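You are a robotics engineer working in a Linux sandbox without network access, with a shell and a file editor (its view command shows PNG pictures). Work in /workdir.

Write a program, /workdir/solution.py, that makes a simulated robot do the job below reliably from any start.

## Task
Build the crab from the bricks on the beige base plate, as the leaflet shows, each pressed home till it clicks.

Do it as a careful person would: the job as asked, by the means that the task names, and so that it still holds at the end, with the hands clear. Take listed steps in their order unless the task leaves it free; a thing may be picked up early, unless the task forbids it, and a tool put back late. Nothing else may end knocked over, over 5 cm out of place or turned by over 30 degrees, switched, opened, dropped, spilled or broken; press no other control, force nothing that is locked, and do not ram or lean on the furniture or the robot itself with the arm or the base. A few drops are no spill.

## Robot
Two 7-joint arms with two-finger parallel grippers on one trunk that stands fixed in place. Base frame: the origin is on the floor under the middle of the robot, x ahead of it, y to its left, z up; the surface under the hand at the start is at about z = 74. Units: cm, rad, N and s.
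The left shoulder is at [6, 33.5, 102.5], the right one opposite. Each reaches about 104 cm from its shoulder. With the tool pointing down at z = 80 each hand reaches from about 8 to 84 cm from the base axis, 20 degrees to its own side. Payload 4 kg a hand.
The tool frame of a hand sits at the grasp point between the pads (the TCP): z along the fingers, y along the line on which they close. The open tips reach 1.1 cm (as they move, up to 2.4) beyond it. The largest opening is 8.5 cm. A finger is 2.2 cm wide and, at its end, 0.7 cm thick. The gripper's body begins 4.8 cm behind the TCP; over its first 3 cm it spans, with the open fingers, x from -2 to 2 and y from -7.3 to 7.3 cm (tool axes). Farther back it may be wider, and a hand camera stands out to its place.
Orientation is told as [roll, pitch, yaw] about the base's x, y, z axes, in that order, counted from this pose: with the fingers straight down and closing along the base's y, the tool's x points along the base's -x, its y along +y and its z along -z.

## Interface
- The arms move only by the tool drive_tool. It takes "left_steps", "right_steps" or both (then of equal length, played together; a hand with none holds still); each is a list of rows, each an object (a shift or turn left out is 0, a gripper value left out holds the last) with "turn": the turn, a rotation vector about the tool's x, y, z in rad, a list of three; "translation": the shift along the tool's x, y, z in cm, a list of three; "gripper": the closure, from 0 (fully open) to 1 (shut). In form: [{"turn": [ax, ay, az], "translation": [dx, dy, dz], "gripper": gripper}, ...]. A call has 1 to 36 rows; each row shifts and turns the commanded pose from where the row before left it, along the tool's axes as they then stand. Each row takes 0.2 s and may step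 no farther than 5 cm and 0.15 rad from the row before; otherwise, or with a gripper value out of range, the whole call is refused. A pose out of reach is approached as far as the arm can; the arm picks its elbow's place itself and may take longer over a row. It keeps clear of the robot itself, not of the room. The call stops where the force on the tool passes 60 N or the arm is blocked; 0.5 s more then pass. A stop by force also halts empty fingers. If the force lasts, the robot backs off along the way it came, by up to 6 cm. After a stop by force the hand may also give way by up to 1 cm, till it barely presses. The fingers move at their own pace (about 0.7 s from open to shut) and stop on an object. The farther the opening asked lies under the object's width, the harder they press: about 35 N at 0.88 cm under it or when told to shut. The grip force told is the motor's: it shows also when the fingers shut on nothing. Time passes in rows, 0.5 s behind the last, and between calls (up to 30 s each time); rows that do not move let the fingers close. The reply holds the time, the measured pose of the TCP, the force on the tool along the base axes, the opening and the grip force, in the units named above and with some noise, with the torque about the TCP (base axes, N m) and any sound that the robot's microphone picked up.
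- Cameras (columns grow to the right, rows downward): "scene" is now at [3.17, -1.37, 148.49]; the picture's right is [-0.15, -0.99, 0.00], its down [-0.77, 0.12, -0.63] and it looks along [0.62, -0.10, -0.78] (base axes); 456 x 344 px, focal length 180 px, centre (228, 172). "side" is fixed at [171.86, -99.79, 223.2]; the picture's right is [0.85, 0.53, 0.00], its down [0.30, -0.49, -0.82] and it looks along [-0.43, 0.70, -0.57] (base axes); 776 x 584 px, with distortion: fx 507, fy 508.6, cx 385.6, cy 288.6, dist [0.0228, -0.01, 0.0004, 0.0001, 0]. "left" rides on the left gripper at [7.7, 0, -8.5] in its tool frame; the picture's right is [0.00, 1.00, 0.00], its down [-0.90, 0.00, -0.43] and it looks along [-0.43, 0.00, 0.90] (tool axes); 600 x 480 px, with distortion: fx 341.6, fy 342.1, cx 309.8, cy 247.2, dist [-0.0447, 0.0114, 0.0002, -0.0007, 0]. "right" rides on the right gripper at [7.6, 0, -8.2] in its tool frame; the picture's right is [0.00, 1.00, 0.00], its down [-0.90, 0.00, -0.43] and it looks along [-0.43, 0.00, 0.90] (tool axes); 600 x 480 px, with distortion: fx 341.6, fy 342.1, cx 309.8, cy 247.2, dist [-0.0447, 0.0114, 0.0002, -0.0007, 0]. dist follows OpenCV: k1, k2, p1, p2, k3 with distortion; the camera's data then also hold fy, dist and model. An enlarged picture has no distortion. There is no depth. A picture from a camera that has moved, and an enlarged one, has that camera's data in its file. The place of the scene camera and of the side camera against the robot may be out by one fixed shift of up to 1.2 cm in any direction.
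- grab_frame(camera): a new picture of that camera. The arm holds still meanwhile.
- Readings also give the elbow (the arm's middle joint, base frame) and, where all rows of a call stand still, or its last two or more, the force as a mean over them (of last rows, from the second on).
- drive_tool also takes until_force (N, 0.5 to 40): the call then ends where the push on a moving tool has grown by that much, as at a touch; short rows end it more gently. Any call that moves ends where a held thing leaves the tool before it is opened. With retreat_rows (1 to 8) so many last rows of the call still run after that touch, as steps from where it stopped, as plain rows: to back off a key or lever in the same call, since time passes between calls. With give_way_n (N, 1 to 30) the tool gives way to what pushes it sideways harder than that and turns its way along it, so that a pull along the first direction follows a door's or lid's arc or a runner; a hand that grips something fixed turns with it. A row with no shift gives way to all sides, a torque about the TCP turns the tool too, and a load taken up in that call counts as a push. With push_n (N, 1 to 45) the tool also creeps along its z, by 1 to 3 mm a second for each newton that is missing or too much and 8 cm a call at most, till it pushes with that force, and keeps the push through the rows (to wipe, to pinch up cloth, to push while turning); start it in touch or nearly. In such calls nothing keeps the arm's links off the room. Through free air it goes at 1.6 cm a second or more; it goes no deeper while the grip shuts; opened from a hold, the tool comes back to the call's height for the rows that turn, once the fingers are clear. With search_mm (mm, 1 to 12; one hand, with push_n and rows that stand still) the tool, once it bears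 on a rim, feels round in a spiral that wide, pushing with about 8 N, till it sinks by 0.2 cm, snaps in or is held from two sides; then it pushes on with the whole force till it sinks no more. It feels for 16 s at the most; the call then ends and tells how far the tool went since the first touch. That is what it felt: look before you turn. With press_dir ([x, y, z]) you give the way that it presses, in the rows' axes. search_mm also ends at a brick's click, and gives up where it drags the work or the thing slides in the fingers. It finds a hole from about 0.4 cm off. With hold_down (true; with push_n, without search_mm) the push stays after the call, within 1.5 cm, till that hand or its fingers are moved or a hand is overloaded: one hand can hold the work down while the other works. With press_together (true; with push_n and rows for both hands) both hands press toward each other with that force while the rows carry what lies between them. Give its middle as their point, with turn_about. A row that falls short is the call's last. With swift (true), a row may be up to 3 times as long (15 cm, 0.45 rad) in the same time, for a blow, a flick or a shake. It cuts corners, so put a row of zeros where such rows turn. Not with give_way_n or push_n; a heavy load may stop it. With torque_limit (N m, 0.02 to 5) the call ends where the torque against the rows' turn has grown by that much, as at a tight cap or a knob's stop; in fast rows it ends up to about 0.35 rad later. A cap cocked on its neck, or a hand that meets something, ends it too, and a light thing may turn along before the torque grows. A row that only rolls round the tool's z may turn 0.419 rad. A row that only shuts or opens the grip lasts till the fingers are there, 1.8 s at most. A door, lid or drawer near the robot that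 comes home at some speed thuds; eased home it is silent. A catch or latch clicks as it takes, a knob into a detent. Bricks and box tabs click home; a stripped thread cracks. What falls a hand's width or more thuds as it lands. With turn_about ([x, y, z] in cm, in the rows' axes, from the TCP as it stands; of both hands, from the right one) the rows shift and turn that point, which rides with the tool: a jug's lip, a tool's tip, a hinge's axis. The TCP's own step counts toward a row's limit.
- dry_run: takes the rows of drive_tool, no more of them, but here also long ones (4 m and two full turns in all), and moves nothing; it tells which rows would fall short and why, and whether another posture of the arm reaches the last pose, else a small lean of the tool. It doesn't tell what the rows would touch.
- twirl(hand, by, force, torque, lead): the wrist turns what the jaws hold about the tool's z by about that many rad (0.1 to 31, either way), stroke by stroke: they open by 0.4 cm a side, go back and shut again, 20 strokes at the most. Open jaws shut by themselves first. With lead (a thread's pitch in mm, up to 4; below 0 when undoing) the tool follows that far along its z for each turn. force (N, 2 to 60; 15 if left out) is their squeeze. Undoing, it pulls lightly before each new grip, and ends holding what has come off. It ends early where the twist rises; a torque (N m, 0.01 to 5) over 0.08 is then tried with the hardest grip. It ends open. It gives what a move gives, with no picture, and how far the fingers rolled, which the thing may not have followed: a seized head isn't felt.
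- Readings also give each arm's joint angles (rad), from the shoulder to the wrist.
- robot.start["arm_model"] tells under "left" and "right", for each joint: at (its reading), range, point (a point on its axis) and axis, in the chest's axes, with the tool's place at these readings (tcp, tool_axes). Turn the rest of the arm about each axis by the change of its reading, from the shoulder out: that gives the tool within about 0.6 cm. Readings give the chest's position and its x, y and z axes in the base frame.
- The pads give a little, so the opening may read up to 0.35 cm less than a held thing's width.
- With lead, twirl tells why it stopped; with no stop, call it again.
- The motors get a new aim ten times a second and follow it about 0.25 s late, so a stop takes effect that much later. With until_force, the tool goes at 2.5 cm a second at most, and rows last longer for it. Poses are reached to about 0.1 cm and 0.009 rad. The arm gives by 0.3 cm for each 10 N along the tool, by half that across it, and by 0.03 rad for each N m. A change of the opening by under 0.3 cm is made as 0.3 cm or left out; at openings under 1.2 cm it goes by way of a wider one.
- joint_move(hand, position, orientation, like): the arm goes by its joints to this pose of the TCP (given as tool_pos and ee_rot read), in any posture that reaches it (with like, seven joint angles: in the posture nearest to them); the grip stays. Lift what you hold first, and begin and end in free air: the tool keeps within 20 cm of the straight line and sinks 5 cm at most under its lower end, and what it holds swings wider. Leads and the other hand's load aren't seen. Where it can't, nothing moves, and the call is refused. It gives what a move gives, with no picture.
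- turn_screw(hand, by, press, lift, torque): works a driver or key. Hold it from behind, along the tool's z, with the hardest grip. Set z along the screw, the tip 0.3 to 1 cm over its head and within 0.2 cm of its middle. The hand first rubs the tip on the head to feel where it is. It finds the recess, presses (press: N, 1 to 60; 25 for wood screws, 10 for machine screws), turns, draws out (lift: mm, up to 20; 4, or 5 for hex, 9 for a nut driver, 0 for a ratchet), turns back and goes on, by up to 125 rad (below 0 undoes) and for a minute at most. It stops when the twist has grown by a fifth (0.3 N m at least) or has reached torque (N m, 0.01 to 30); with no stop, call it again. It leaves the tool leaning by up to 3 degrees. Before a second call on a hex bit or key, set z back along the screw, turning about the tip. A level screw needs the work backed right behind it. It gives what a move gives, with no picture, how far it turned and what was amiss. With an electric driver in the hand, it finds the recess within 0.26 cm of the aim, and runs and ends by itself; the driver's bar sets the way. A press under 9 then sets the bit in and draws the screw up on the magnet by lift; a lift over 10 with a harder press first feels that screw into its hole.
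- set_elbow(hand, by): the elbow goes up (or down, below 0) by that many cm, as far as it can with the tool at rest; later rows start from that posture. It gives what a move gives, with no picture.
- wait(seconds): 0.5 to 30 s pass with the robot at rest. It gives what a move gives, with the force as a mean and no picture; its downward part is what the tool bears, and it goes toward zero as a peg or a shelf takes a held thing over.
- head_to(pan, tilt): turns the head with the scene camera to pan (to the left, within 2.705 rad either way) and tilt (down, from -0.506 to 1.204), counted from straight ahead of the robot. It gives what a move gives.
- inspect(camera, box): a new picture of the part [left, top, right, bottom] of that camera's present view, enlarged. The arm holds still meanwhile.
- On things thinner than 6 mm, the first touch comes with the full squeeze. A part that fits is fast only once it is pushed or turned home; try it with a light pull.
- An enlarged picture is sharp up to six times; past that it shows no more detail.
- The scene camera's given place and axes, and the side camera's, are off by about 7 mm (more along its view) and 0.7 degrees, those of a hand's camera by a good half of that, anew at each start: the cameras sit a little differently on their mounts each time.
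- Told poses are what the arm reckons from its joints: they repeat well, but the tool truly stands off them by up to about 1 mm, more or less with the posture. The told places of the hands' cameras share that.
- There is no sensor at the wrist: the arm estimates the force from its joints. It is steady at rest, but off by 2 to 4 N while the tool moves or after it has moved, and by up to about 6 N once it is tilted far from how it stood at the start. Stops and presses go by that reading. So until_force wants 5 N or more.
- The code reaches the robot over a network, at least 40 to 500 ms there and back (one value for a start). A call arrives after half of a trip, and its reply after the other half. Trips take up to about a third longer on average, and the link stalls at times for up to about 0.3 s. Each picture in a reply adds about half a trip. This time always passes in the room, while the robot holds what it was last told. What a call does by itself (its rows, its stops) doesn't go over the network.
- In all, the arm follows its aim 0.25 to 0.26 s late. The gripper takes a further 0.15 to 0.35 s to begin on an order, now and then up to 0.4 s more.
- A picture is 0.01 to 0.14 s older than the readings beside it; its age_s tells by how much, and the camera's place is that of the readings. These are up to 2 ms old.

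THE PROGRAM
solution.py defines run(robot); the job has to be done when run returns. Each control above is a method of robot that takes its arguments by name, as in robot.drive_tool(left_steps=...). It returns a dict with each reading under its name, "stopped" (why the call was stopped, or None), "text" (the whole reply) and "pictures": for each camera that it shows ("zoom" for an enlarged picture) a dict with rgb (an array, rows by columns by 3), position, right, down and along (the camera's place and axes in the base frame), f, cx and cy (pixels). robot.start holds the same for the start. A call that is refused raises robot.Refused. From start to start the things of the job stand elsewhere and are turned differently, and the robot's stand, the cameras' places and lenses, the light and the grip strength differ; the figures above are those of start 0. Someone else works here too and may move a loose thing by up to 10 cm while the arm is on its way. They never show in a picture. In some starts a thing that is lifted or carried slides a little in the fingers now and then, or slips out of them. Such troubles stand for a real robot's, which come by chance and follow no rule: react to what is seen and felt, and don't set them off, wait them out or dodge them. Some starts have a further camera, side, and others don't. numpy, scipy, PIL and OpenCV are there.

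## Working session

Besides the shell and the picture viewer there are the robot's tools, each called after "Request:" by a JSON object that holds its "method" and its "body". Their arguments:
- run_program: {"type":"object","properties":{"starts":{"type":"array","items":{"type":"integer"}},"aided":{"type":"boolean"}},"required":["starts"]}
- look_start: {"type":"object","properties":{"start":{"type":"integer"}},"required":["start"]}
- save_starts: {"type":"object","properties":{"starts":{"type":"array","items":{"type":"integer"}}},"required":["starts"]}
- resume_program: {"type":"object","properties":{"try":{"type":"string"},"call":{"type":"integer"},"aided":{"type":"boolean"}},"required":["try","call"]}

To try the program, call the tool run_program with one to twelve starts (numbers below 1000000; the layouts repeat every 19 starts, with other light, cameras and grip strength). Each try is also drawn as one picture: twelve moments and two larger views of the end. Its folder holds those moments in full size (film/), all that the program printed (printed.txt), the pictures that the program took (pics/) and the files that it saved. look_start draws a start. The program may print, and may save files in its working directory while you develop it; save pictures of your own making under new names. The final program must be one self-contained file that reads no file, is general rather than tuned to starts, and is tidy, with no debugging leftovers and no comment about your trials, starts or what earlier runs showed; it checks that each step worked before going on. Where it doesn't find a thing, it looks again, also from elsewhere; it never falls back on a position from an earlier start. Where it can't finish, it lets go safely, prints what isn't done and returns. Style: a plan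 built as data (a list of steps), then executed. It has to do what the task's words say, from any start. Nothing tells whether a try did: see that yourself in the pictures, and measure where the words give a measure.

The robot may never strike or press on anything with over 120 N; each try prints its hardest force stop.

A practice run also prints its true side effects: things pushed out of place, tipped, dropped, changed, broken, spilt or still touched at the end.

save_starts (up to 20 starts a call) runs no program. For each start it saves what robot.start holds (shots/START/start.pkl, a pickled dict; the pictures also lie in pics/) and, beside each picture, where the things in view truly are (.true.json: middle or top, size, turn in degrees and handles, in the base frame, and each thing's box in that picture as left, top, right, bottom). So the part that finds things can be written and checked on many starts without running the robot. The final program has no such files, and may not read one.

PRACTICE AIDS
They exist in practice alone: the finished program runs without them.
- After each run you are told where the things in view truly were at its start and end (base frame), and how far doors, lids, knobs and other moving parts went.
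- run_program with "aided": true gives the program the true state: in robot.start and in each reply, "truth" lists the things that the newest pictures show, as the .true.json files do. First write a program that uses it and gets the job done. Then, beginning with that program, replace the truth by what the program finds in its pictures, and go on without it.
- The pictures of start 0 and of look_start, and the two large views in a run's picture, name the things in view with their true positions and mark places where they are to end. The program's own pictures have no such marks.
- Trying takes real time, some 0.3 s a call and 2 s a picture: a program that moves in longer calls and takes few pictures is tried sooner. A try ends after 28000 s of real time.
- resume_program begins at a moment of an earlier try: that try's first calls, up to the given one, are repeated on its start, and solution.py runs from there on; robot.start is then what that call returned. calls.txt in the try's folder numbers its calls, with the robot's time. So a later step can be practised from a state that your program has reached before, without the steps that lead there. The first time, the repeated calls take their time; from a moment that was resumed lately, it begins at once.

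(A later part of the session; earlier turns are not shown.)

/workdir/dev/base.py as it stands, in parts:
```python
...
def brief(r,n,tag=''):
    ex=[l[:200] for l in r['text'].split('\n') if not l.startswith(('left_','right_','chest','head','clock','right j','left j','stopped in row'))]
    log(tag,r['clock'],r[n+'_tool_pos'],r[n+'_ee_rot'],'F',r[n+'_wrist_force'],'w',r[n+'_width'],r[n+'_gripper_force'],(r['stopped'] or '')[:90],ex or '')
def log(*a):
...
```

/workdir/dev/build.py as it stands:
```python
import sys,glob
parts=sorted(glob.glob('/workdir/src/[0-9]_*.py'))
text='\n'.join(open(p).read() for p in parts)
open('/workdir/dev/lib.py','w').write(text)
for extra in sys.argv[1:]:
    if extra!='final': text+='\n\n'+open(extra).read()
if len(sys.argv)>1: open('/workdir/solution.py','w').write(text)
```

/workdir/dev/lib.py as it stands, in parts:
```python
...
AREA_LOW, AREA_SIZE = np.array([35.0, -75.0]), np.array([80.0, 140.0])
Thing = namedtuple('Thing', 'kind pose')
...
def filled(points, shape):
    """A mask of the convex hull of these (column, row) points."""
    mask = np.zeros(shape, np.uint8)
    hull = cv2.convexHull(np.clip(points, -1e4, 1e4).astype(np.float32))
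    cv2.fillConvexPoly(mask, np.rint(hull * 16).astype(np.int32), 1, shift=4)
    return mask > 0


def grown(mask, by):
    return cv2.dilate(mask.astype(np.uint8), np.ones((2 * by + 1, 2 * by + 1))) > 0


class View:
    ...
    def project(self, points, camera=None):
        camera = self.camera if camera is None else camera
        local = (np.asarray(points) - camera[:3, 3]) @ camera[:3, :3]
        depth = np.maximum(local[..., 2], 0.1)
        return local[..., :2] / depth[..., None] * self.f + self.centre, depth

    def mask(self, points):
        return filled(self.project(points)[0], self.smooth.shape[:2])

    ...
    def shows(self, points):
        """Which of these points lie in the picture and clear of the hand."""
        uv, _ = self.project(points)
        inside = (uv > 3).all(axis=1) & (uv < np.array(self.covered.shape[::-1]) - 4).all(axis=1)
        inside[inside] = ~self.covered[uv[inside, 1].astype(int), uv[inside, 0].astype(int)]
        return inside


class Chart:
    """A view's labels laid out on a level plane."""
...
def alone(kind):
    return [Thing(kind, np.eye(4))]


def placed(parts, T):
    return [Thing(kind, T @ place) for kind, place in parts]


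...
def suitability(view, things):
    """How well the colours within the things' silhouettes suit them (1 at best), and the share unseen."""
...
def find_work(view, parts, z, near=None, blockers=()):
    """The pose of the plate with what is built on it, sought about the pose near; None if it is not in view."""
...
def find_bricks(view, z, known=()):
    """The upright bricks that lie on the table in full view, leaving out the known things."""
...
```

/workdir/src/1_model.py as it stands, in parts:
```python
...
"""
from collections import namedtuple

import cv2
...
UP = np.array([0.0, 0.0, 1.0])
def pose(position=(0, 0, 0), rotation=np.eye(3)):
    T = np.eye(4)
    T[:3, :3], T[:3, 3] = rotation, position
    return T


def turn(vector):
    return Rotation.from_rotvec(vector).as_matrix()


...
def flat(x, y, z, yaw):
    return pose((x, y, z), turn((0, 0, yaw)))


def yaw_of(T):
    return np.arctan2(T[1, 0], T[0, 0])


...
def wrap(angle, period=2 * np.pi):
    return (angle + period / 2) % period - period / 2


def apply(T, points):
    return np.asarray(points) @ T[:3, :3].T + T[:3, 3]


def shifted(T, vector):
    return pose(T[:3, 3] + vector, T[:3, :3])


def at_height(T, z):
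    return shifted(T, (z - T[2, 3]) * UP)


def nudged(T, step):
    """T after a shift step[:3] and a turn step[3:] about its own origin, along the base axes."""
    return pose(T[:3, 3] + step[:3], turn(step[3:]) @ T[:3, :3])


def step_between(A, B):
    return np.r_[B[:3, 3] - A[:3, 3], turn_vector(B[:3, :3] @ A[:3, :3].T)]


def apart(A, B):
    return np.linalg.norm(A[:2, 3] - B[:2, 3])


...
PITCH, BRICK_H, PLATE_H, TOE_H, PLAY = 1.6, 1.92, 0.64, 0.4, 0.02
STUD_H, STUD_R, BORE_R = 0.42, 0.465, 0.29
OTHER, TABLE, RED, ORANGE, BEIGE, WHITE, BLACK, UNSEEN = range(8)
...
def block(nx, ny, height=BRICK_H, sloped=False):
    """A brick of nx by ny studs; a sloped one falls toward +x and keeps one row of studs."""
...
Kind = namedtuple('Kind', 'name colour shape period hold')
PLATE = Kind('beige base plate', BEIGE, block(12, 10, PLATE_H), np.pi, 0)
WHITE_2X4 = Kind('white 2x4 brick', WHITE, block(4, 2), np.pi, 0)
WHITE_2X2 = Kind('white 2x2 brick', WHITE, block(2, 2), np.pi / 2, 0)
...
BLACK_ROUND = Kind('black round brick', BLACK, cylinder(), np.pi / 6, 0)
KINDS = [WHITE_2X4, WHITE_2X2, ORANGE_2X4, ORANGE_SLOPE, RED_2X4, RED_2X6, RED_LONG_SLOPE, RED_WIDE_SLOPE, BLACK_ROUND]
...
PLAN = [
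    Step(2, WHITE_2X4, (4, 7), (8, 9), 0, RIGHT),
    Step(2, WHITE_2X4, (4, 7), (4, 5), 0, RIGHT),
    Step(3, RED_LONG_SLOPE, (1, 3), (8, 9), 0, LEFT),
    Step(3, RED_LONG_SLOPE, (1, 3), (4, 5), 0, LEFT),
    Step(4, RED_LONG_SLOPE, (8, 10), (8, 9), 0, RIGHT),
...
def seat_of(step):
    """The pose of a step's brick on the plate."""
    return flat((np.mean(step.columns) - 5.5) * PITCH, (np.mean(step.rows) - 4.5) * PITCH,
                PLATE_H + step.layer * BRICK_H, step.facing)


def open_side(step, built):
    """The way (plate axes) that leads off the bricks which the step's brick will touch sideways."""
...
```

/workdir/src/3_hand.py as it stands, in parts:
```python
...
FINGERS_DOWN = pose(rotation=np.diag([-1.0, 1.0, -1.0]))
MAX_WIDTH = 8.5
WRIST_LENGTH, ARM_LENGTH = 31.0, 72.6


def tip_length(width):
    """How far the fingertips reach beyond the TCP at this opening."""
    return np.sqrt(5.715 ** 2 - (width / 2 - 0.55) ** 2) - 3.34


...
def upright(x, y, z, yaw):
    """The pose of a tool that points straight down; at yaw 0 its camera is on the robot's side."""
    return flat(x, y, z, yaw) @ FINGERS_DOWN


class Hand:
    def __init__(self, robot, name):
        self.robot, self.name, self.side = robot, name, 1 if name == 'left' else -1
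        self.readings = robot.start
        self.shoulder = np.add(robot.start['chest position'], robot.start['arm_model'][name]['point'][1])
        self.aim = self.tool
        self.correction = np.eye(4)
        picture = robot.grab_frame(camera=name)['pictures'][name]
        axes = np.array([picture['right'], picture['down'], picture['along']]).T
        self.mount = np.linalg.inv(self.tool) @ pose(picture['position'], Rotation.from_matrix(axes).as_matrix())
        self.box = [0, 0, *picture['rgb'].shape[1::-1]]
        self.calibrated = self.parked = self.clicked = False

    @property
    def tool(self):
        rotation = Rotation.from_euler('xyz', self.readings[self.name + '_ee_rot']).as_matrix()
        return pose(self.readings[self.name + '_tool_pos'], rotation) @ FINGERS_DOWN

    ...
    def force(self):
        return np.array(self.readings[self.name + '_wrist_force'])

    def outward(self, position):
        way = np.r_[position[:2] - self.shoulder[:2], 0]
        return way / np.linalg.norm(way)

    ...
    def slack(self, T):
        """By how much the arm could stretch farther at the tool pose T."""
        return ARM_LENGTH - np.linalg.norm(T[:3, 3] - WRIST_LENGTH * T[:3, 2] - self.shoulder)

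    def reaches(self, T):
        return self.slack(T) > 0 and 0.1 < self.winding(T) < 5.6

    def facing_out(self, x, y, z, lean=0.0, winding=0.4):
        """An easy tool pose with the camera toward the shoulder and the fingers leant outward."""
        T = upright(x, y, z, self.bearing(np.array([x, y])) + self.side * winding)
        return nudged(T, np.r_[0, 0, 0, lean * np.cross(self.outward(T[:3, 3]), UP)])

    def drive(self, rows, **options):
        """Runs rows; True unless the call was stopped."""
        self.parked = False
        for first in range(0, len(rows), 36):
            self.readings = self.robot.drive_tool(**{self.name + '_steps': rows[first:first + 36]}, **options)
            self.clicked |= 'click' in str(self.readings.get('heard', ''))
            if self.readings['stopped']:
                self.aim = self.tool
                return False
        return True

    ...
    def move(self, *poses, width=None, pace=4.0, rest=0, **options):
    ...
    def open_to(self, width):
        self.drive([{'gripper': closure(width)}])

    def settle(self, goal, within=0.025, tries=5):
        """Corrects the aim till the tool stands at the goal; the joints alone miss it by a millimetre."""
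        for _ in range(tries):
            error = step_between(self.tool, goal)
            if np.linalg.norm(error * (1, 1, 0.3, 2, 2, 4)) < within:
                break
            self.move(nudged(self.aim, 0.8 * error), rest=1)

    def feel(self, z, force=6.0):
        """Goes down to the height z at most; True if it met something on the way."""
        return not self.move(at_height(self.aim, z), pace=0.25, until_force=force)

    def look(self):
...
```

View /workdir/dev/a.png

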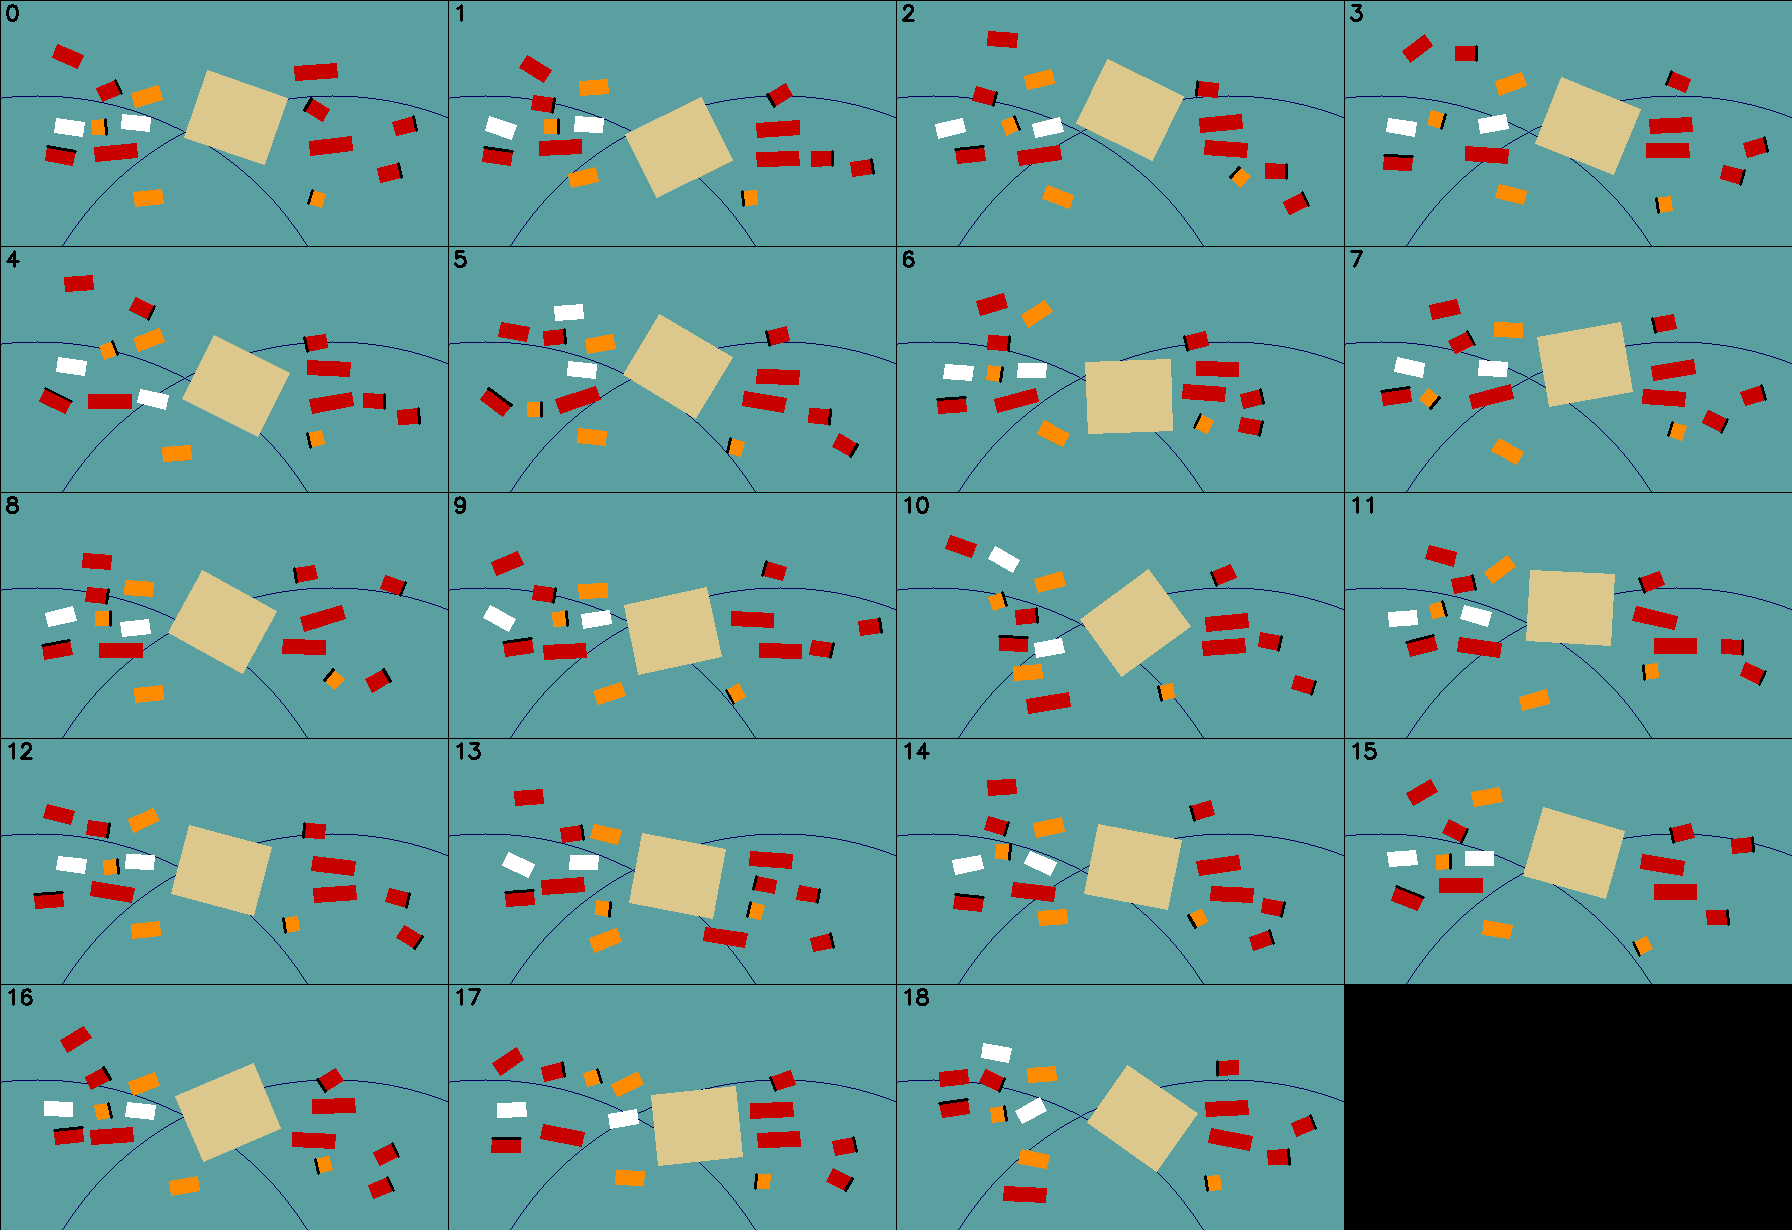

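```bash
cd /workdir; cat > src/4_scene.py <<'E'
# ------------------------------------------------------------------ what is where

MAP_CELL = 0.5


def gap(points, thing):
    """The least distance from the points to the box about a thing; below 0 inside it."""
    half = thing.kind.shape.size * (1, 1, 0.5)
    outside = abs(apply(np.linalg.inv(thing.pose), points) - half[2] * UP) - half
    return (np.linalg.norm(np.maximum(outside, 0), axis=1) + np.minimum(outside.max(axis=1), 0)).min()


def footprint(thing, margin=0.0):
    """Points all over the ground that a thing covers."""
    xs, ys = (np.linspace(-h, h, int(2 * h) + 2) for h in thing.kind.shape.size[:2] + margin)
    return apply(thing.pose, [(x, y, 0) for x in xs for y in ys])


def map_cells(points):
    return (np.asarray(points)[..., :2] - AREA_LOW) / MAP_CELL


def look_up(grid, points):
    cells = np.clip(np.rint(map_cells(points)).astype(int), 0, np.array(grid.shape[::-1]) - 1)
    return grid[cells[..., 1], cells[..., 0]]


def distances_to(mask):
    return np.minimum(cv2.distanceTransform((~mask).astype(np.uint8), cv2.DIST_L2, 5) * MAP_CELL, 20)


def opened(mask, size):
    return cv2.morphologyEx(mask.astype(np.uint8), cv2.MORPH_OPEN, np.ones((size, size))) > 0


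class Scene:
    """What the cameras have shown so far: the work, the loose bricks and the bare table."""

    def __init__(self):
        self.work, self.built, self.bricks = None, [], []
        self.table = np.zeros((AREA_SIZE[::-1] / MAP_CELL).astype(int), bool)
        self.to_low = self.to_tall = distances_to(self.table)

    def parts(self):
        return alone(PLATE) + [Thing(step.kind, seat_of(step)) for step in self.built]

    def work_things(self):
        return [] if self.work is None else placed(self.parts(), self.work)

    def things(self):
        return self.work_things() + self.bricks

    def forget(self, brick):
        self.bricks = [other for other in self.bricks if other is not brick]

    def update(self, view, z, held=()):
        """Takes in a view; returns the things that it showed."""
        seen = []
        work = find_work(view, self.parts(), z, self.work, held)
        if work is not None and view.shows(apply(work, PLATE.shape.studs)).mean() > 0.4:
            self.work = work
            seen.append(Thing(PLATE, work))
        found = find_bricks(view, z, [*self.work_things(), *held])
        kept = [brick for brick in self.bricks if all(gap(footprint(brick) + UP, new) > 0 for new in found)
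                and suitability(view, [brick])[0] > -0.2]
        self.bricks = kept + found
        self.chart_table(view, z, [*self.work_things(), *found] if seen else found)
        return seen + found

    def chart_table(self, view, z, things):
        """Whatever amid the table top is neither table nor a known thing counts as an obstacle."""
        chart = Chart(view, z, AREA_LOW, AREA_SIZE, MAP_CELL)
        self.table |= opened(chart.labels == TABLE, 3)
        for thing in things:
            self.table |= grown(filled(chart.cells(thing), self.table.shape), 1)
        _, index, stats, _ = cv2.connectedComponentsWithStats(self.table.astype(np.uint8))
        if len(stats) > 1:
            top = index == 1 + stats[1:, cv2.CC_STAT_AREA].argmax()
            obstacles = filled(np.argwhere(top)[:, ::-1], top.shape) & ~self.table
            self.to_low, self.to_tall = distances_to(opened(obstacles, 5)), distances_to(opened(obstacles, 15))

    def clearance(self, points, z, but=None):
        """How near these points of a hand come to anything on the table."""
        gaps = [gap(points, thing) for thing in self.things()
                if thing is not but and np.linalg.norm(thing.pose[:2, 3] - points[0, :2]) < 30]
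        return min(*gaps, look_up(self.to_tall, points).min(), look_up(self.to_low, points[points[:, 2] < z + 3]).min(initial=9))

    def free_room(self, things):
        """For each map cell: how far it lies from these things, obstacles and the table's edge."""
        taken = ~cv2.morphologyEx(self.table.astype(np.uint8), cv2.MORPH_CLOSE, np.ones((5, 5))).astype(bool)
        for thing in things:
            taken |= filled(map_cells(footprint(thing)), taken.shape)
        return distances_to(taken)

    def top_along(self, A, B):
        """The height of the tallest thing that a hand passes between two poses."""
        path = np.linspace(A[:3, 3], B[:3, 3], 30)
        return max((thing.pose[2, 3] + thing.kind.shape.size[2] for thing in self.things()
                    if gap(np.c_[path[:, :2], np.full(30, thing.pose[2, 3])], thing) < 7), default=-np.inf)


def calibrate(views, sightings, z):
    """The camera's true pose on its mount, such that all views agree on where the things stand.

    sightings holds, for each view, the things that it showed.
    """
    things, marks = [], []
    for view, seen in zip(views, sightings):
        for thing in seen:
            shape = thing.kind.shape
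            T = fit(view, alone(thing.kind), thing.pose, (1, 0.5, 0.02, 0.1), blockers=[t for t in seen if t is not thing]).pose
            index = next((i for i, other in enumerate(things) if other.kind is thing.kind and apart(other.pose, T) < 2.5), len(things))
            if index == len(things):
                things.append(Thing(thing.kind, T))
            twist = yaw_of(things[index].pose) - yaw_of(T)
            T = T @ flat(0, 0, 0, twist if thing.kind is BLACK_ROUND else twist - wrap(twist, thing.kind.period))
            points = np.vstack([shape.outer[::1 + len(shape.outer) // 8], shape.studs[::3]])
            points = points[view.shows(apply(T, points))]
            marks.append((view, index, points, view.project(apply(T, points))[0]))
    counts = np.bincount([index for _, index, _, _ in marks], minlength=1)
    if (counts > 1).sum() < 2:
        return None

    def misfit(x):
        correction, places = nudged(np.eye(4), x[:6]), x[6:].reshape(-1, 3)
        errors = [view.project(apply(flat(*places[index, :2], z, places[index, 2]), points), view.told @ correction)[0] - uv
                  for view, index, points, uv in marks]
        return np.r_[np.concatenate(errors).ravel(), x[:3] / 0.5, x[3:6] / 0.007]

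    guess = np.concatenate([np.zeros(6)] + [np.r_[T[:2, 3], yaw_of(T)] for _, T in things])
    return nudged(np.eye(4), least_squares(misfit, guess, loss='soft_l1', x_scale='jac').x[:6])
E
cat > src/5_job.py <<'E'
# ------------------------------------------------------------------ gripping

TIP_HEIGHT = 0.7      # of the fingertips over the underside of a gripped brick
FINGER_PLAY = 1.3     # by which the open fingers are wider than what they are to grip
LOOK_BACK = 9.0       # how far a hand stands off a brick to look at it

# tool: the hand's pose; brick: the brick's pose that goes with it; width: of what is gripped.
Grip = namedtuple('Grip', 'tool brick width')


class Setback(Exception):
    """Something went otherwise than planned; the step starts again from a fresh look."""


class Stuck(Exception):
    """The job cannot be finished."""


def hand_points(width):
    """Points (tool axes) on the parts of a hand that may meet something beside a brick."""
    tip, half = tip_length(width), width / 2
    outline = np.array([(half, tip), (half + 0.75, tip), (half + 1.4, tip - 1.2), (half + 1.9, tip - 3.5), (half + 4.0, tip - 4.0)])
    outline = np.vstack([np.linspace(a, b, 4) for a, b in zip(outline, outline[1:])])
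    fingers = [(x, side * y, z) for x in (-1.1, 0, 1.1) for side in (1, -1) for y, z in outline]
    return np.array(fingers + [(x, y, -6.5) for x in (5, 8, 11) for y in (-2.5, 0, 2.5)])


def hold_pose(kind, spin, by_studs=False, slide=0.0):
    """The tool's pose in a brick's axes, and the width that it grips."""
    width = PITCH + 2 * STUD_R if by_studs else 2 * kind.shape.size[int(abs(np.cos(spin)) > 0.5)]
    height = BRICK_H + 0.12 if by_studs else TIP_HEIGHT
    return upright(kind.hold + slide, 0, height + tip_length(width), spin), width


def likenesses(brick):
    """The poses at which a brick looks just as it lies."""
    return [brick.pose @ flat(0, 0, 0, yaw) for yaw in np.arange(0, 2 * np.pi - 0.01, brick.kind.period)]


def backed(tool, by):
    return tool @ pose((0, 0, -by))


def leaned(hand, grip):
    """The grip with the fingers leant outward as far as the arm needs to reach it; None if it cannot."""
    tip = tip_length(grip.width)
    point, axis = apply(grip.tool, (0, 0, tip)), np.cross(hand.outward(grip.tool[:3, 3]), UP)
    for lean in np.arange(0, 0.7, 0.02):
        rotation = turn(lean * axis) @ grip.tool[:3, :3]
        dip = ((grip.width + FINGER_PLAY) / 2 + 0.75) * abs(rotation[2, 1]) + 1.1 * abs(rotation[2, 0])
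        tool = backed(pose(point + max(0, dip + 0.1 - TIP_HEIGHT) * UP, rotation), tip)
        if min(hand.slack(tool), hand.slack(backed(tool, LOOK_BACK))) > 0:
            return grip._replace(tool=tool) if hand.reaches(tool) else None
    return None


# ------------------------------------------------------------------ the job

class Job:
    def __init__(self, robot):
        self.hands = [Hand(robot, 'right'), Hand(robot, 'left')]
        self.builder, self.scene = self.hands[0], Scene()
        self.hand_over = None
        self.held = None      # the brick in the fingers, with its pose in the tool's axes

    # -------------------------------------------------- getting about

    def travel(self, hand, goal, width=None):
        """Takes a hand to the goal, over everything on the way, with the other hand out of it."""
        for other in self.hands:
            if other is not hand:
                self.park(other)
        self.pass_over(hand, goal, width)

    def pass_over(self, hand, goal, width=None):
        below = 2.5 if self.held is None else apply(self.held.pose, self.held.kind.shape.corners)[:, 2].max()
        height = max(self.scene.top_along(hand.aim, goal), hand.table + 2.4) + below + 0.9
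        path = [backed(T, (T[2, 3] - height) / T[2, 2]) for T in (hand.aim, goal) if T[2, 3] < height - 0.05]
        if not hand.move(*path, goal, width=width, rest=1):
            raise Setback('the move was stopped: ' + hand.readings['stopped'])

    def park(self, hand):
        if not hand.parked:
            self.pass_over(hand, hand.facing_out(50, 36 * hand.side, hand.table + 20, winding=hand.winding(hand.aim)))
            hand.parked = True

    def look(self, hand):
        view = hand.look()
        held = [] if self.held is None else [Thing(self.held.kind, view.tool @ self.held.pose)]
        return view, self.scene.update(view, hand.table, held)

    def survey(self, shift=0.0):
        """Each hand looks over its half of the table, near and far."""
        for hand in self.hands:
            for x, y, lean in ((56, 20 + shift, 0.0), (72, 28 - shift, 0.2), (70, 8 + shift, 0.3)):
                self.travel(hand, hand.facing_out(x, y * hand.side, hand.table + 24, lean), width=MAX_WIDTH)
                self.look(hand)

    # -------------------------------------------------- getting ready

    def get_ready(self):
        for shift in (0, 8, -8):
            self.survey(shift)
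            if self.scene.work is not None:
                break
        else:
            raise Stuck('the base plate is not to be seen')
        self.builder = min(self.hands, key=lambda hand: np.linalg.norm(hand.shoulder - self.scene.work[:3, 3]))
        for hand in sorted(self.hands, key=lambda hand: hand is self.builder):
            self.tune(hand)

    def tune(self, hand):
        """Feels the table's height, and finds how the hand's camera sits from views all round one place."""
        own = [brick.pose[:3, 3] for brick in self.scene.bricks if brick.pose[1, 3] * hand.side > 0]
        place = self.scene.work[:3, 3] if hand is self.builder or not own else np.median(own, axis=0)
        place = place - hand.outward(place) * max(np.linalg.norm((place - hand.shoulder)[:2]) - 63, 0)
        room = self.scene.free_room(self.scene.things())
        spots = AREA_LOW + MAP_CELL * np.argwhere(room >= min(3.5, room.max()))[:, ::-1]
        spot = spots[np.linalg.norm(spots - (place - 5 * hand.outward(place))[:2], axis=1).argmin()]
        self.travel(hand, hand.facing_out(*spot, hand.table + 5), width=1.0)
        if not hand.feel(hand.table - 1):
            raise Stuck('the table is not where it should be')
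        hand.table = hand.tool[2, 3] - tip_length(hand.width)
        for height in (15, 20):
            views, sightings = [], []
            for winding in (0.5, 2.6, 4.7):
                T = hand.facing_out(*place[:2], hand.table + height, winding=winding)
                self.travel(hand, shifted(T, -4 * T[:3, 0]), width=MAX_WIDTH)
                view, seen = self.look(hand)
                views.append(view)
                sightings.append(seen)
            correction = calibrate(views, sightings, hand.table)
            if correction is not None:
                hand.correction, hand.calibrated = correction, True
                self.look(hand)
                return
        raise Stuck('the %s camera shows too little to steer by' % hand.name)

    # -------------------------------------------------- the plate

    def seat_tool(self, step, spin, work=None):
        work = self.scene.work if work is None else work
        return work @ seat_of(step) @ hold_pose(step.kind, spin, step.by_studs)[0]

    def plate_slack(self, work, steps):
        return min(self.builder.slack(backed(self.seat_tool(step, 0, work), 5)) for step in steps)

    def look_at_work(self):
        """Finds the work anew, from higher up and all over the table if need be."""
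        hand = self.builder
        for height, winding in ((14, hand.winding(hand.aim)), (22, 0.4)):
            place = self.scene.work[:3, 3]
            T = hand.facing_out(*place[:2], hand.table + height, winding=np.clip(winding, 0.3, 5.4))
            T = shifted(T, -3 * T[:3, 0])
            self.travel(hand, shifted(T, hand.outward(place) * min(hand.slack(T) - 1, 0)))
            view, seen = self.look(hand)
            if any(thing.kind is PLATE for thing in seen):
                return view
        last, self.scene.work = self.scene.work, None
        self.survey()
        if self.scene.work is None:
            raise Stuck('the base plate is not to be seen')
        self.scene.work = self.scene.work @ flat(0, 0, 0, np.pi * (abs(wrap(yaw_of(last) - yaw_of(self.scene.work))) > np.pi / 2))
        raise Setback('the base plate was moved')

    def lay_out(self, steps):
        """Brings the plate well within the builder's reach and clears a place for handing bricks over."""
        for _ in range(4):
            goal = self.plate_goal(steps)
            sweep = [Thing(PLATE, shifted(self.scene.work, t * (goal - self.scene.work)[:3, 3])) for t in np.linspace(0, 1, 5)]
            self.hand_over = self.hand_over_place(sweep[-1])
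            if apart(goal, self.scene.work) < 1:
                return
            for brick in list(self.scene.bricks):
                if min(gap(footprint(brick) + 0.5 * UP, plate) for plate in sweep) < 0.8:
                    self.set_aside(brick, sweep)
            self.drag_plate(goal)
        if self.plate_slack(self.scene.work, steps) < 0:
            raise Stuck('the base plate cannot be brought within reach')

    def plate_goal(self, steps):
        work = self.scene.work
        room = self.scene.free_room([])
        if self.plate_slack(work, steps) > 2 and look_up(room, footprint(Thing(PLATE, work))).min() > 0:
            return work
        costs = []
        for shift in itertools.product(np.arange(-20.0, 9), np.arange(-12.0, 13), [0]):
            plate = Thing(PLATE, shifted(work, shift))
            if look_up(room, apply(plate.pose, PLATE.shape.corners)).min() > 1:
                nearness = [max(0, 3 - gap(footprint(brick) + 0.5 * UP, plate)) for brick in self.scene.bricks
                            if apart(brick.pose, plate.pose) < 20]
                costs.append((np.linalg.norm(shift) + sum(nearness) + 8 * max(0, 4 - self.plate_slack(plate.pose, steps)), plate.pose))
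        return min(costs, key=lambda item: item[0], default=(0, work))[1]

    def hand_over_place(self, plate):
        """A stretch of table beside the plate that both hands reach, as a plate-high thing to keep free."""
        room = self.scene.free_room([plate])
        spots = AREA_LOW + MAP_CELL * np.argwhere(room > 0)[:, ::-1]
        farthest = np.max([np.linalg.norm(spots - hand.shoulder[:2], axis=1) for hand in self.hands], axis=0)
        merit = np.minimum(look_up(room, spots), 6) - np.maximum(farthest - 66, 0) - 0.01 * farthest
        return Thing(HAND_OVER, flat(*spots[merit.argmax()], self.builder.table, 0))

    def drag_plate(self, goal):
        """Draws the work along the table with the fingertips pressed on it."""
        hand = self.builder
        way = (goal - self.scene.work)[:3, 3] * (1, 1, 0)
        self.look_at_work()
        options = []
        for thing, spin in itertools.product(self.scene.work_things(), np.arange(4) * np.pi / 2):
            if len(thing.kind.shape.studs) >= 8:
                top = thing.pose @ upright(0, 0, thing.kind.shape.size[2] + tip_length(PRESS_WIDTH), spin)
                grip = leaned(hand, Grip(top, thing.pose, PRESS_WIDTH))
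                if grip and hand.reaches(shifted(grip.tool, way)) and \
                        self.scene.clearance(apply(shifted(grip.tool, 0.5 * UP), hand_points(PRESS_WIDTH)), hand.table) > 0.2:
                    options.append((apart(top, self.scene.work) + 0.1 * hand.winding(top), grip.tool))
        if not options:
            raise Stuck('the work offers no place to draw it by')
        tool = min(options, key=lambda option: option[0])[1]
        self.travel(hand, shifted(tool, 0.8 * UP), width=PRESS_WIDTH)
        if hand.feel(tool[2, 3] - 1):
            hand.move(shifted(hand.aim, way), pace=0.5, push_n=9)
            hand.aim = hand.tool
        hand.move(shifted(hand.aim, 3 * UP))
        self.look_at_work()

    # -------------------------------------------------- fetching bricks

    def room_for(self, hand, grip, brick):
        return self.scene.clearance(apply(grip.tool, hand_points(grip.width + FINGER_PLAY)), hand.table, brick)

    def building_grip(self, step, brick):
        """An upright grip with which the builder can take the brick straight to its seat, or None."""
        hand, options = self.builder, []
        for spin in (0, np.pi):
            seat_tool = self.seat_tool(step, spin)
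            hold, width = hold_pose(step.kind, spin, step.by_studs)
            for T in likenesses(brick):
                grip = Grip(T @ hold, T, width)
                if hand.reaches(seat_tool) and hand.reaches(backed(grip.tool, LOOK_BACK)):
                    room = self.room_for(hand, grip, brick)
                    if room > 0.1:
                        off_plate = apart(seat_tool @ hand.mount, self.scene.work)
                        winding = abs(hand.winding(seat_tool) - hand.winding(grip.tool))
                        options.append((0.2 * off_plate + 0.2 * winding - 3 * min(room, 0.8), grip))
        return min(options, key=lambda option: option[0], default=(0, None))[1]

    def fetching_grip(self, hand, brick):
        """The safest grip by which a hand can lift the brick, with its cost; None if there is none."""
        shape, options = brick.kind.shape, []
        ends = not brick.kind.hold and shape.size[1] < shape.size[0] < 3.3
        holds = [(spin, slide) for spin in (0, np.pi) for slide in (0, 0.3 * shape.size[0], -0.3 * shape.size[0])
                 if not (brick.kind.hold and slide > 0)] + [(np.pi / 2, 0), (-np.pi / 2, 0)] * bool(ends)
        for T, (spin, slide) in itertools.product(likenesses(brick) if brick.kind.period < np.pi else [brick.pose], holds):
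            hold, width = hold_pose(brick.kind, spin, slide=slide)
            grip = leaned(hand, Grip(T @ hold, T, width))
            if grip:
                room = self.room_for(hand, grip, brick)
                skew, lean = abs(grip.tool[2, 1]), abs(grip.tool[2, 0])
                turning = abs(hand.winding(grip.tool) - hand.winding(hand.aim))
                options.append((6 * skew + 2 * lean + 0.5 * abs(slide) + 0.05 * (width + turning)
                                - 4 * min(room, 0.6) + 10 * (room < 0), grip))
        return min(options, key=lambda option: option[0], default=(np.inf, None))

    def best_fetch(self, bricks):
        options = [(*self.fetching_grip(hand, brick), hand, brick) for hand in self.hands for brick in bricks]
        cost, grip, hand, brick = min(options, key=lambda option: option[0] + 0.2 * (option[2] is not self.builder))
        if grip is None:
            raise Stuck('a %s lies out of reach' % brick.kind.name)
        return hand, brick, grip

    def look_closely(self, hand, brick, grip):
        """Looks at a brick from over its grip; returns the grip fitted to where it truly lies."""
        self.travel(hand, backed(grip.tool, LOOK_BACK), width=min(grip.width + FINGER_PLAY + 1, MAX_WIDTH))
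        for found in self.look(hand)[1]:
            if found.kind is brick.kind and apart(found.pose, brick.pose) < 1.5:
                T = min(likenesses(found), key=lambda T: abs(wrap(yaw_of(T) - yaw_of(grip.brick))))
                if brick.kind is BLACK_ROUND:
                    T = pose(T[:3, 3], grip.brick[:3, :3])
                T = at_height(T, np.clip(T[2, 3], hand.table - 0.1, hand.table + 0.1))
                if abs(wrap(yaw_of(T) - yaw_of(grip.brick))) < 0.2:
                    return found, Grip(T @ np.linalg.inv(grip.brick) @ grip.tool, T, grip.width)
        self.scene.forget(brick)
        raise Setback('the %s is not where it was seen' % brick.kind.name)

    def pick(self, hand, brick, grip, by_studs=False):
        brick, grip = self.look_closely(hand, brick, grip)
        if by_studs:
            grip = self.felt_height(hand, grip)
        self.close_on(hand, brick.kind, grip)
        self.scene.forget(brick)

    def felt_height(self, hand, grip):
        """The grip corrected by feeling for the tops of the studs."""
        top = grip.brick[2, 3] + BRICK_H + STUD_H + tip_length(PRESS_WIDTH)
        hand.move(at_height(grip.tool, top + 0.6), width=PRESS_WIDTH, rest=3)
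        if not hand.feel(top - 0.5, 5):
            raise Setback('the brick was not to be felt')
        error = (hand.tool[2, 3] - top) * UP
        hand.move(at_height(grip.tool, top + 0.8))
        return Grip(shifted(grip.tool, error), shifted(grip.brick, error), grip.width)

    def close_on(self, hand, kind, grip, play=FINGER_PLAY):
        if hand.move(backed(grip.tool, 2.2), width=grip.width + play, rest=2):
            hand.settle(backed(grip.tool, 2.2), within=0.08)
        if not hand.move(hand.aim @ pose((0, 0, 2.2)), pace=0.5, until_force=8):
            hand.move(backed(hand.aim, 4))
            raise Setback('the fingers met something beside the %s' % kind.name)
        hand.settle(grip.tool, within=0.04)
        hand.open_to(0)
        if not -0.45 < hand.width - grip.width < 0.6:
            hand.open_to(grip.width + play)
            hand.move(backed(hand.aim, 4))
            raise Setback('the fingers missed the %s' % kind.name)
        self.held = Thing(kind, np.linalg.inv(hand.tool) @ grip.brick)

    def find_spot(self, hand, avoid=(), step=None):
        """The tool pose for putting the held brick down in the clear; with a step, where the builder can take it."""
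        kind, held = self.held
        room = self.scene.free_room([*self.scene.things(), *avoid])
        hold = np.linalg.inv(held)
        fingers = [apply(T, hand_points(width + FINGER_PLAY)) for T, width in ((hold, hand.width), hold_pose(kind, 0))]
        needed = np.vstack([footprint(alone(kind)[0])] + [points[points[:, 2] < 2.4] for points in fingers])
        spots = AREA_LOW + MAP_CELL * np.argwhere(room > 1.5)[:, ::-1]
        spots = spots[(np.rint(spots / MAP_CELL) % 2 == 0).all(axis=1)]
        users = [hand, self.builder] if step else [hand]
        farthest = np.max([np.linalg.norm(spots - user.shoulder[:2], axis=1) for user in users], axis=0)
        spots, farthest = spots[farthest < 70], farthest[farthest < 70]
        options = []
        for yaw in np.arange(12) * np.pi / 6:
            margin = look_up(room, spots[:, None] + apply(flat(0, 0, 0, yaw), needed)[:, :2]).min(axis=1)
            merit = np.minimum(margin, 2.5) - 0.02 * np.linalg.norm(spots - hand.aim[:2, 3], axis=1) - 0.1 * np.maximum(farthest - 66, 0)
            for i in np.argsort(-merit)[:6]:
                T = flat(*spots[i], hand.table, yaw)
                grip = Grip(T @ hold, T, hand.width)
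                if margin[i] > 0.7 and hand.reaches(backed(grip.tool, 4)) and self.room_for(hand, grip, None) > 0.3 and \
                        (step is None or self.building_grip(step, Thing(kind, T))):
                    options.append((merit[i] - 0.1 * abs(hand.winding(grip.tool) - hand.winding(hand.aim)), grip.tool))
        return max(options, key=lambda option: option[0], default=(0, None))[1]

    def put_down(self, hand, avoid=(), step=None):
        tool = self.find_spot(hand, avoid, step)
        if tool is None:
            tool = self.find_spot(hand)
        if tool is None:
            raise Stuck('there is no room to put a brick down')
        self.travel(hand, shifted(tool, 1.0 * UP))
        hand.feel(tool[2, 3] - 0.6, 5)
        self.let_go(hand)

    def let_go(self, hand):
        kind, held = self.held
        T = hand.tool @ held
        hand.open_to(hand.width + FINGER_PLAY)
        self.held = None
        hand.move(backed(hand.aim, 3))
        self.scene.bricks.append(Thing(kind, flat(*T[:2, 3], hand.table, yaw_of(T))))

    def set_aside(self, brick, avoid):
        hand, brick, grip = self.best_fetch([brick])
        self.pick(hand, brick, grip)
        self.put_down(hand, [*avoid, self.hand_over])

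    def take(self, step):
        """Ends with the step's brick in the builder's hand, by way of the table where it lies awkwardly."""
        for shift in (0, 8, -8, None):
            bricks = [brick for brick in self.scene.bricks if brick.kind is step.kind]
            if bricks:
                break
            if shift is None:
                raise Stuck('no %s is to be seen' % step.kind.name)
            self.survey(shift)
        for _ in range(3):
            for brick in sorted((b for b in self.scene.bricks if b.kind is step.kind), key=lambda b: apart(b.pose, self.hand_over.pose)):
                grip = self.building_grip(step, brick)
                if grip:
                    return self.pick(self.builder, brick, grip, step.by_studs)
            hand, brick, grip = self.best_fetch([b for b in self.scene.bricks if b.kind is step.kind])
            if hand is not self.builder:
                for other in list(self.scene.bricks):
                    if other is not brick and gap(footprint(other) + 0.5 * UP, self.hand_over) < 0:
                        self.set_aside(other, [])
                        break
                else:
                    other = None
                if other is not None:
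                    continue
            self.pick(hand, brick, grip)
            self.put_down(hand, step=step)
        raise Setback('the %s is not yet within reach' % step.kind.name)

    # -------------------------------------------------- building

    def sight(self, step, reach):
        """Measures the held brick and the work in one picture; returns the tool pose that seats the brick."""
        hand, (kind, held) = self.builder, self.held
        view = hand.look()
        ways = np.array([np.r_[view.tool[:3, 0], 0, 0, 0], np.r_[view.tool[:3, 2], 0, 0, 0], np.r_[0, 0, 0, view.tool[:3, 1]]])
        result = fit(view, alone(kind), view.tool @ held, (0.15, 0.06, 0.01, 0.01 if kind is not BLACK_ROUND else 0), 0.2, 0.02, ways=ways)
        brick = Thing(kind, result.pose)
        if reach:
            work = fit(view, self.scene.parts(), self.scene.work, (0.3, 0.1, 0.004, 0.02), reach, 0.01, [brick]).pose
        else:
            work = find_work(view, self.scene.parts(), hand.table, self.scene.work, [brick])
            if work is None:
                raise Setback('the base plate is not where it was seen')
        self.scene.work, self.held = work, Thing(kind, np.linalg.inv(view.tool) @ brick.pose)
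        return work @ seat_of(step) @ np.linalg.inv(self.held.pose)

    def set_on_seat(self, step):
        hand = self.builder
        tool = self.scene.work @ seat_of(step) @ np.linalg.inv(self.held.pose)
        top = max(thing.pose[2, 3] + thing.kind.shape.size[2] for thing in self.scene.work_things())
        rise = top + 1.0 - (self.scene.work @ seat_of(step))[2, 3]
        self.travel(hand, shifted(tool, rise * UP))
        tool = self.sight(step, 0)
        aside = 0.25 * self.scene.work[:3, :3] @ open_side(step, self.scene.built)
        hover = (STUD_H + 0.3) * UP
        hand.move(shifted(tool, aside + rise * UP), rest=1)
        hand.move(shifted(tool, aside + hover), pace=0.5, until_force=8)
        hand.settle(shifted(tool, 0.5 * aside + hover), within=0.08)
        tool = self.sight(step, 0.2)
        hand.settle(shifted(tool, hover))
        hand.feel(tool[2, 3] - 0.2, 5)
        hand.clicked = False
        hand.push(8 if step.by_studs else 16)
        hand.open_to(hand.width + 0.9)
        self.held = None
        hand.move(shifted(hand.aim, 2.6 * UP))

    def press_home(self, step):
        hand, shape = self.builder, step.kind.shape
        seat = self.scene.work @ seat_of(step)
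        width = PRESS_WIDTH if len(shape.studs) > 1 else 0
        spin = np.pi * (abs(wrap(yaw_of(hand.aim @ FINGERS_DOWN) - yaw_of(seat))) > np.pi / 2)
        tool = seat @ upright(shape.studs[:, 0].mean() + 0.5 * bool(step.kind.hold), 0, shape.size[2] + tip_length(width), spin)
        hand.move(shifted(tool, 1.0 * UP), width=width, rest=3)
        hand.settle(shifted(tool, 1.0 * UP), within=0.06)
        hand.feel(tool[2, 3] - 0.5, 5)
        hand.push(52)
        hand.move(shifted(hand.aim, 2 * UP))

    def build(self, step):
        hand = self.builder
        self.take(step)
        self.set_on_seat(step)
        if not hand.clicked:
            self.press_home(step)
        if not hand.clicked:
            raise Stuck('no click')
        self.scene.built.append(step)

    def carry_out(self, plan):
        self.get_ready()
        self.go_on(plan)

    def go_on(self, plan):
        for index, step in enumerate(plan):
            for _ in range(6):
                try:
                    self.lay_out(plan[index:])
                    self.build(step)
                    break
                except Setback as setback:
                    print('step %d: %s' % (step.number, setback))
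                    if self.held is not None:
                        raise Stuck('holding')
            else:
                raise Stuck('step %d failed again and again' % step.number)


def run(robot):
    job = Job(robot)
    try:
        job.carry_out(PLAN)
    except Stuck as reason:
        print('not finished:', reason)
E
python - <<'E'
s=open('/workdir/src/1_model.py').read()
s=s.replace("from collections import namedtuple\n","import itertools\nfrom collections import namedtuple\n")
s=s.replace("WHITE_2X4 = Kind(","HAND_OVER = Kind('place for handing over', TABLE, block(6, 6), np.pi, 0)\nWHITE_2X4 = Kind(",1)
open('/workdir/src/1_model.py','w').write(s)
s=open('/workdir/src/3_hand.py').read()
s=s.replace("MAX_WIDTH = 8.5\n","MAX_WIDTH = 8.5\nPRESS_WIDTH = 0.95    # at this opening one fingertip stands on each row of studs\nTABLE_HEIGHT = 74.0   # about; each hand feels for it\n")
s=s.replace("        self.correction = np.eye(4)\n","        self.correction, self.table = np.eye(4), TABLE_HEIGHT\n")
s=s.replace('''        return not self.move(at_height(self.aim, z), pace=0.25, until_force=force)
''','''        self.idle_force = self.force
        return not self.move(shifted(self.aim, (z - self.tool[2, 3]) * UP), pace=0.25, until_force=force)

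    def push(self, limit):
        """From a light touch, pushes straight down till a brick clicks or the force reaches the limit.

        The arm sags outward under load, so the aim is drawn toward the shoulder as it goes down.
        """
        touch, stand = self.aim, self.tool
        for _ in range(14):
            force = self.force - self.idle_force
            if self.clicked or force[2] > limit - 2:
                break
            depth = min((limit - force[2]) / 18, 0.45)
            shift = -depth * (UP + 0.36 * self.outward(stand[:3, 3])) + 0.012 * force * (1, 1, 0)
            self.move(nudged(self.aim, np.r_[shift, 0.6 * step_between(self.tool, stand)[3:]]), pace=0.25, rest=2)
        self.move(at_height(touch, self.tool[2, 3]), pace=0.5)
''')
s=s.replace("        self.calibrated = self.parked = self.clicked = False\n","        self.calibrated = self.parked = self.clicked = False\n        self.idle_force = self.force\n")
open('/workdir/src/3_hand.py','w').write(s)
E
cat > dev/shim.py <<'E'
# ---- development shim
import pickle, time, traceback, functools, copyreg, os
T0=time.time()
def log(*a):
    with open('log.txt','a') as f: print(*a,file=f)
def fmt(T): return '(%.2f %.2f %.2f y%.1f t%.1f)'%(*T[:3,3],np.degrees(yaw_of(T)),np.degrees(np.arccos(min(1,abs(T[2,2])))))
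def show(a):
    if isinstance(a,Hand): return a.name
    if isinstance(a,Thing): return a.kind.name+fmt(a.pose)
    if isinstance(a,Step): return 'step%d[%d]'%(a.number,PLAN.index(a))
    if isinstance(a,Grip): return 'grip'+fmt(a.tool)+'w%.2f'%a.width
    if isinstance(a,Kind): return a.name
    if isinstance(a,np.ndarray) and a.shape==(4,4): return fmt(a)
    if isinstance(a,(tuple,list)): return '['+','.join(show(x) for x in a[:4])+']' if len(a)<9 else '[%d]'%len(a)
    if isinstance(a,float): return '%.2f'%a
    if isinstance(a,View): return 'view#%s'%getattr(a,'call','')
    return str(a)[:40]
class Spy:
    def __init__(s,r): s._r=r; s.n=0; s.start=r.start; s.Refused=r.Refused; s.truth=None
    def __getattr__(s,k):
        def call(**a):
            r=getattr(s._r,k)(**a); s.n+=1
            if r.get('truth'): s.truth=r['truth']
            if k=='drive_tool':
                n='left' if 'left_steps' in a else 'right'
                ex=[l[:100] for l in r['text'].split('\n') if not l.startswith(('left_','right_','chest','head','clock','stopped in row'))]
                log('    .%d %.0f'%(s.n,r['clock']),n[0],len(a[n+'_steps']),r[n+'_tool_pos'],r[n+'_ee_rot'],'F',r[n+'_wrist_force'],'w',r[n+'_width'],r[n+'_gripper_force'],(r['stopped'] or '')[:70],ex or '')
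            return r
        return call
def traced(cls,*names):
    for name in names:
        def wrap_(f,name=name):
            @functools.wraps(f)
            def g(self,*a,**k):
                log('>',name,*map(show,a),*[q+'='+show(v) for q,v in k.items()],'#%d %.0fs'%(SPY.n,time.time()-T0))
                r=f(self,*a,**k)
                if r is not None: log('<',name,show(r))
                return r
            return g
        if hasattr(cls,name): setattr(cls,name,wrap_(getattr(cls,name)))
traced(Job,'survey','tune','look_at_work','drag_plate','pick','look_closely','felt_height','put_down','set_aside','take','sight','set_on_seat','press_home','recover','check_seat','right_brick','regrip')
_fit=fit; VERB=[False]
def fit(view,parts,T,*a,**k):
    r=_fit(view,parts,T,*a,**k)
    if VERB[0]: log('  fit',parts[0].kind.name,fmt(r.pose),'d',step_between(T,r.pose).round(3),'o%.2f e%.0f'%(r.outline,r.evidence))
    return r
def verbose(cls,*names):
    for name in names:
        def wrap_(f):
            def g(self,*a,**k):
                VERB[0]=True
                try: return f(self,*a,**k)
                finally: VERB[0]=False
            return g
        if hasattr(cls,name): setattr(cls,name,wrap_(getattr(cls,name)))
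verbose(Job,'sight','check_seat')
_look=Hand.look
def look_(self):
    v=_look(self); v.call=SPY.n
    with open('views.txt','a') as f: print(repr((SPY.n,self.name,self.width,self.table,self.mount.round(5).tolist(),self.correction.round(5).tolist(),len(JOB.scene.built),None if JOB.scene.work is None else JOB.scene.work.round(5).tolist(),None if JOB.held is None else (JOB.held[0].name,JOB.held[1].round(5).tolist()))),file=f)
    return v
Hand.look=look_
_update=Scene.update
def update_(self,view,*a,**k):
    r=_update(self,view,*a,**k); log('  saw #%d'%view.call,len(r),'of',len(self.bricks),'plate '+fmt(self.work) if any(t.kind is PLATE for t in r) else ''); return r
Scene.update=update_
_cal=calibrate
def calibrate(*a):
    r=_cal(*a); log('  calibration',None if r is None else step_between(np.eye(4),r).round(4),'table',a[2]); return r
ALLK={k.name:k for k in KINDS+[PLATE,HAND_OVER]}
def pack(o):
    if isinstance(o,Thing): return ('T',o.kind.name,o.pose)
    if isinstance(o,Step): return ('S',PLAN.index(o))
    if isinstance(o,list): return [pack(x) for x in o]
    return o
def unpack(o):
    if isinstance(o,tuple) and o and o[0]=='T': return Thing(ALLK[o[1]],o[2])
    if isinstance(o,tuple) and o and o[0]=='S': return PLAN[o[1]]
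    if isinstance(o,list): return [unpack(x) for x in o]
    return o
def save_state(job):
    st=dict(hands=[{k:v for k,v in h.__dict__.items() if k!='robot'} for h in job.hands],scene={k:pack(v) for k,v in job.scene.__dict__.items()},
            job={k:pack(v) for k,v in job.__dict__.items() if k not in('hands','scene','builder')},builder=job.hands.index(job.builder))
    import gzip; pickle.dump(st,gzip.open('state_%d.pkl'%SPY.n,'wb')); log('== state',SPY.n,'built',len(job.scene.built))
_lay=Job.lay_out
def lay_(self,*a):
    save_state(self); return _lay(self,*a)
Job.lay_out=lay_
_init=Job.__init__
def init_(self,robot):
    global JOB
    JOB=self
    if not RESUME: return _init(self,robot)
    import gzip,base64,io
    st=pickle.load(gzip.open(io.BytesIO(base64.b64decode(RESUME))))
    self.hands=[]
    for d in st['hands']:
        h=Hand.__new__(Hand); h.__dict__.update(d); h.robot=robot; self.hands.append(h)
    self.scene=Scene(); self.scene.__dict__.update({k:unpack(v) for k,v in st['scene'].items()})
    self.__dict__.update({k:unpack(v) for k,v in st['job'].items()}); self.builder=self.hands[st['builder']]
    self.get_ready=lambda:None
    self.carry_out=lambda plan: HOOK(self) if HOOK else self.go_on(plan[len(self.scene.built):STOP])
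_run=run; RESUME=None; HOOK=None; STOP=None; N0=0
_print=print
def print(*a,**k):
    _print(*a,**k)
    if 'file' not in k: log('!!',*a)
def run(robot):
    global SPY
    SPY=Spy(robot); SPY.n=N0
    try: _run(SPY)
    except Exception: log(traceback.format_exc())
    log('end #%d %.0fs real, cpu %.0f'%(SPY.n,time.time()-T0,time.process_time()))
E
cat > dev/resume.sh <<'E'
#!/bin/bash
# usage: resume.sh runs/012_start6 CALL [extra.py]
cd /workdir
python - "$@" <<'P'
import sys,base64
open('/workdir/dev/_resume.py','w').write('RESUME=%r\nN0=%s\n'%(base64.b64encode(open('%s/state_%s.pkl'%(sys.argv[1],sys.argv[2]),'rb').read()),sys.argv[2]))
P
python dev/build.py dev/shim.py dev/_resume.py ${@:3}
E
chmod +x dev/resume.sh; python dev/build.py dev/shim.py; python -c "import solution"; head -12 runs/005_start6/calls.txt
```

```text
1 2.5 s drive_tool
2 2.6 s inspect
3 5.2 s drive_tool
4 5.3 s inspect
5 7.9 s drive_tool
6 8.0 s inspect
7 10.4 s drive_tool
8 10.5 s inspect
9 10.6 s inspect
10 12.8 s drive_tool
11 12.9 s inspect
12 14.1 s drive_tool
```

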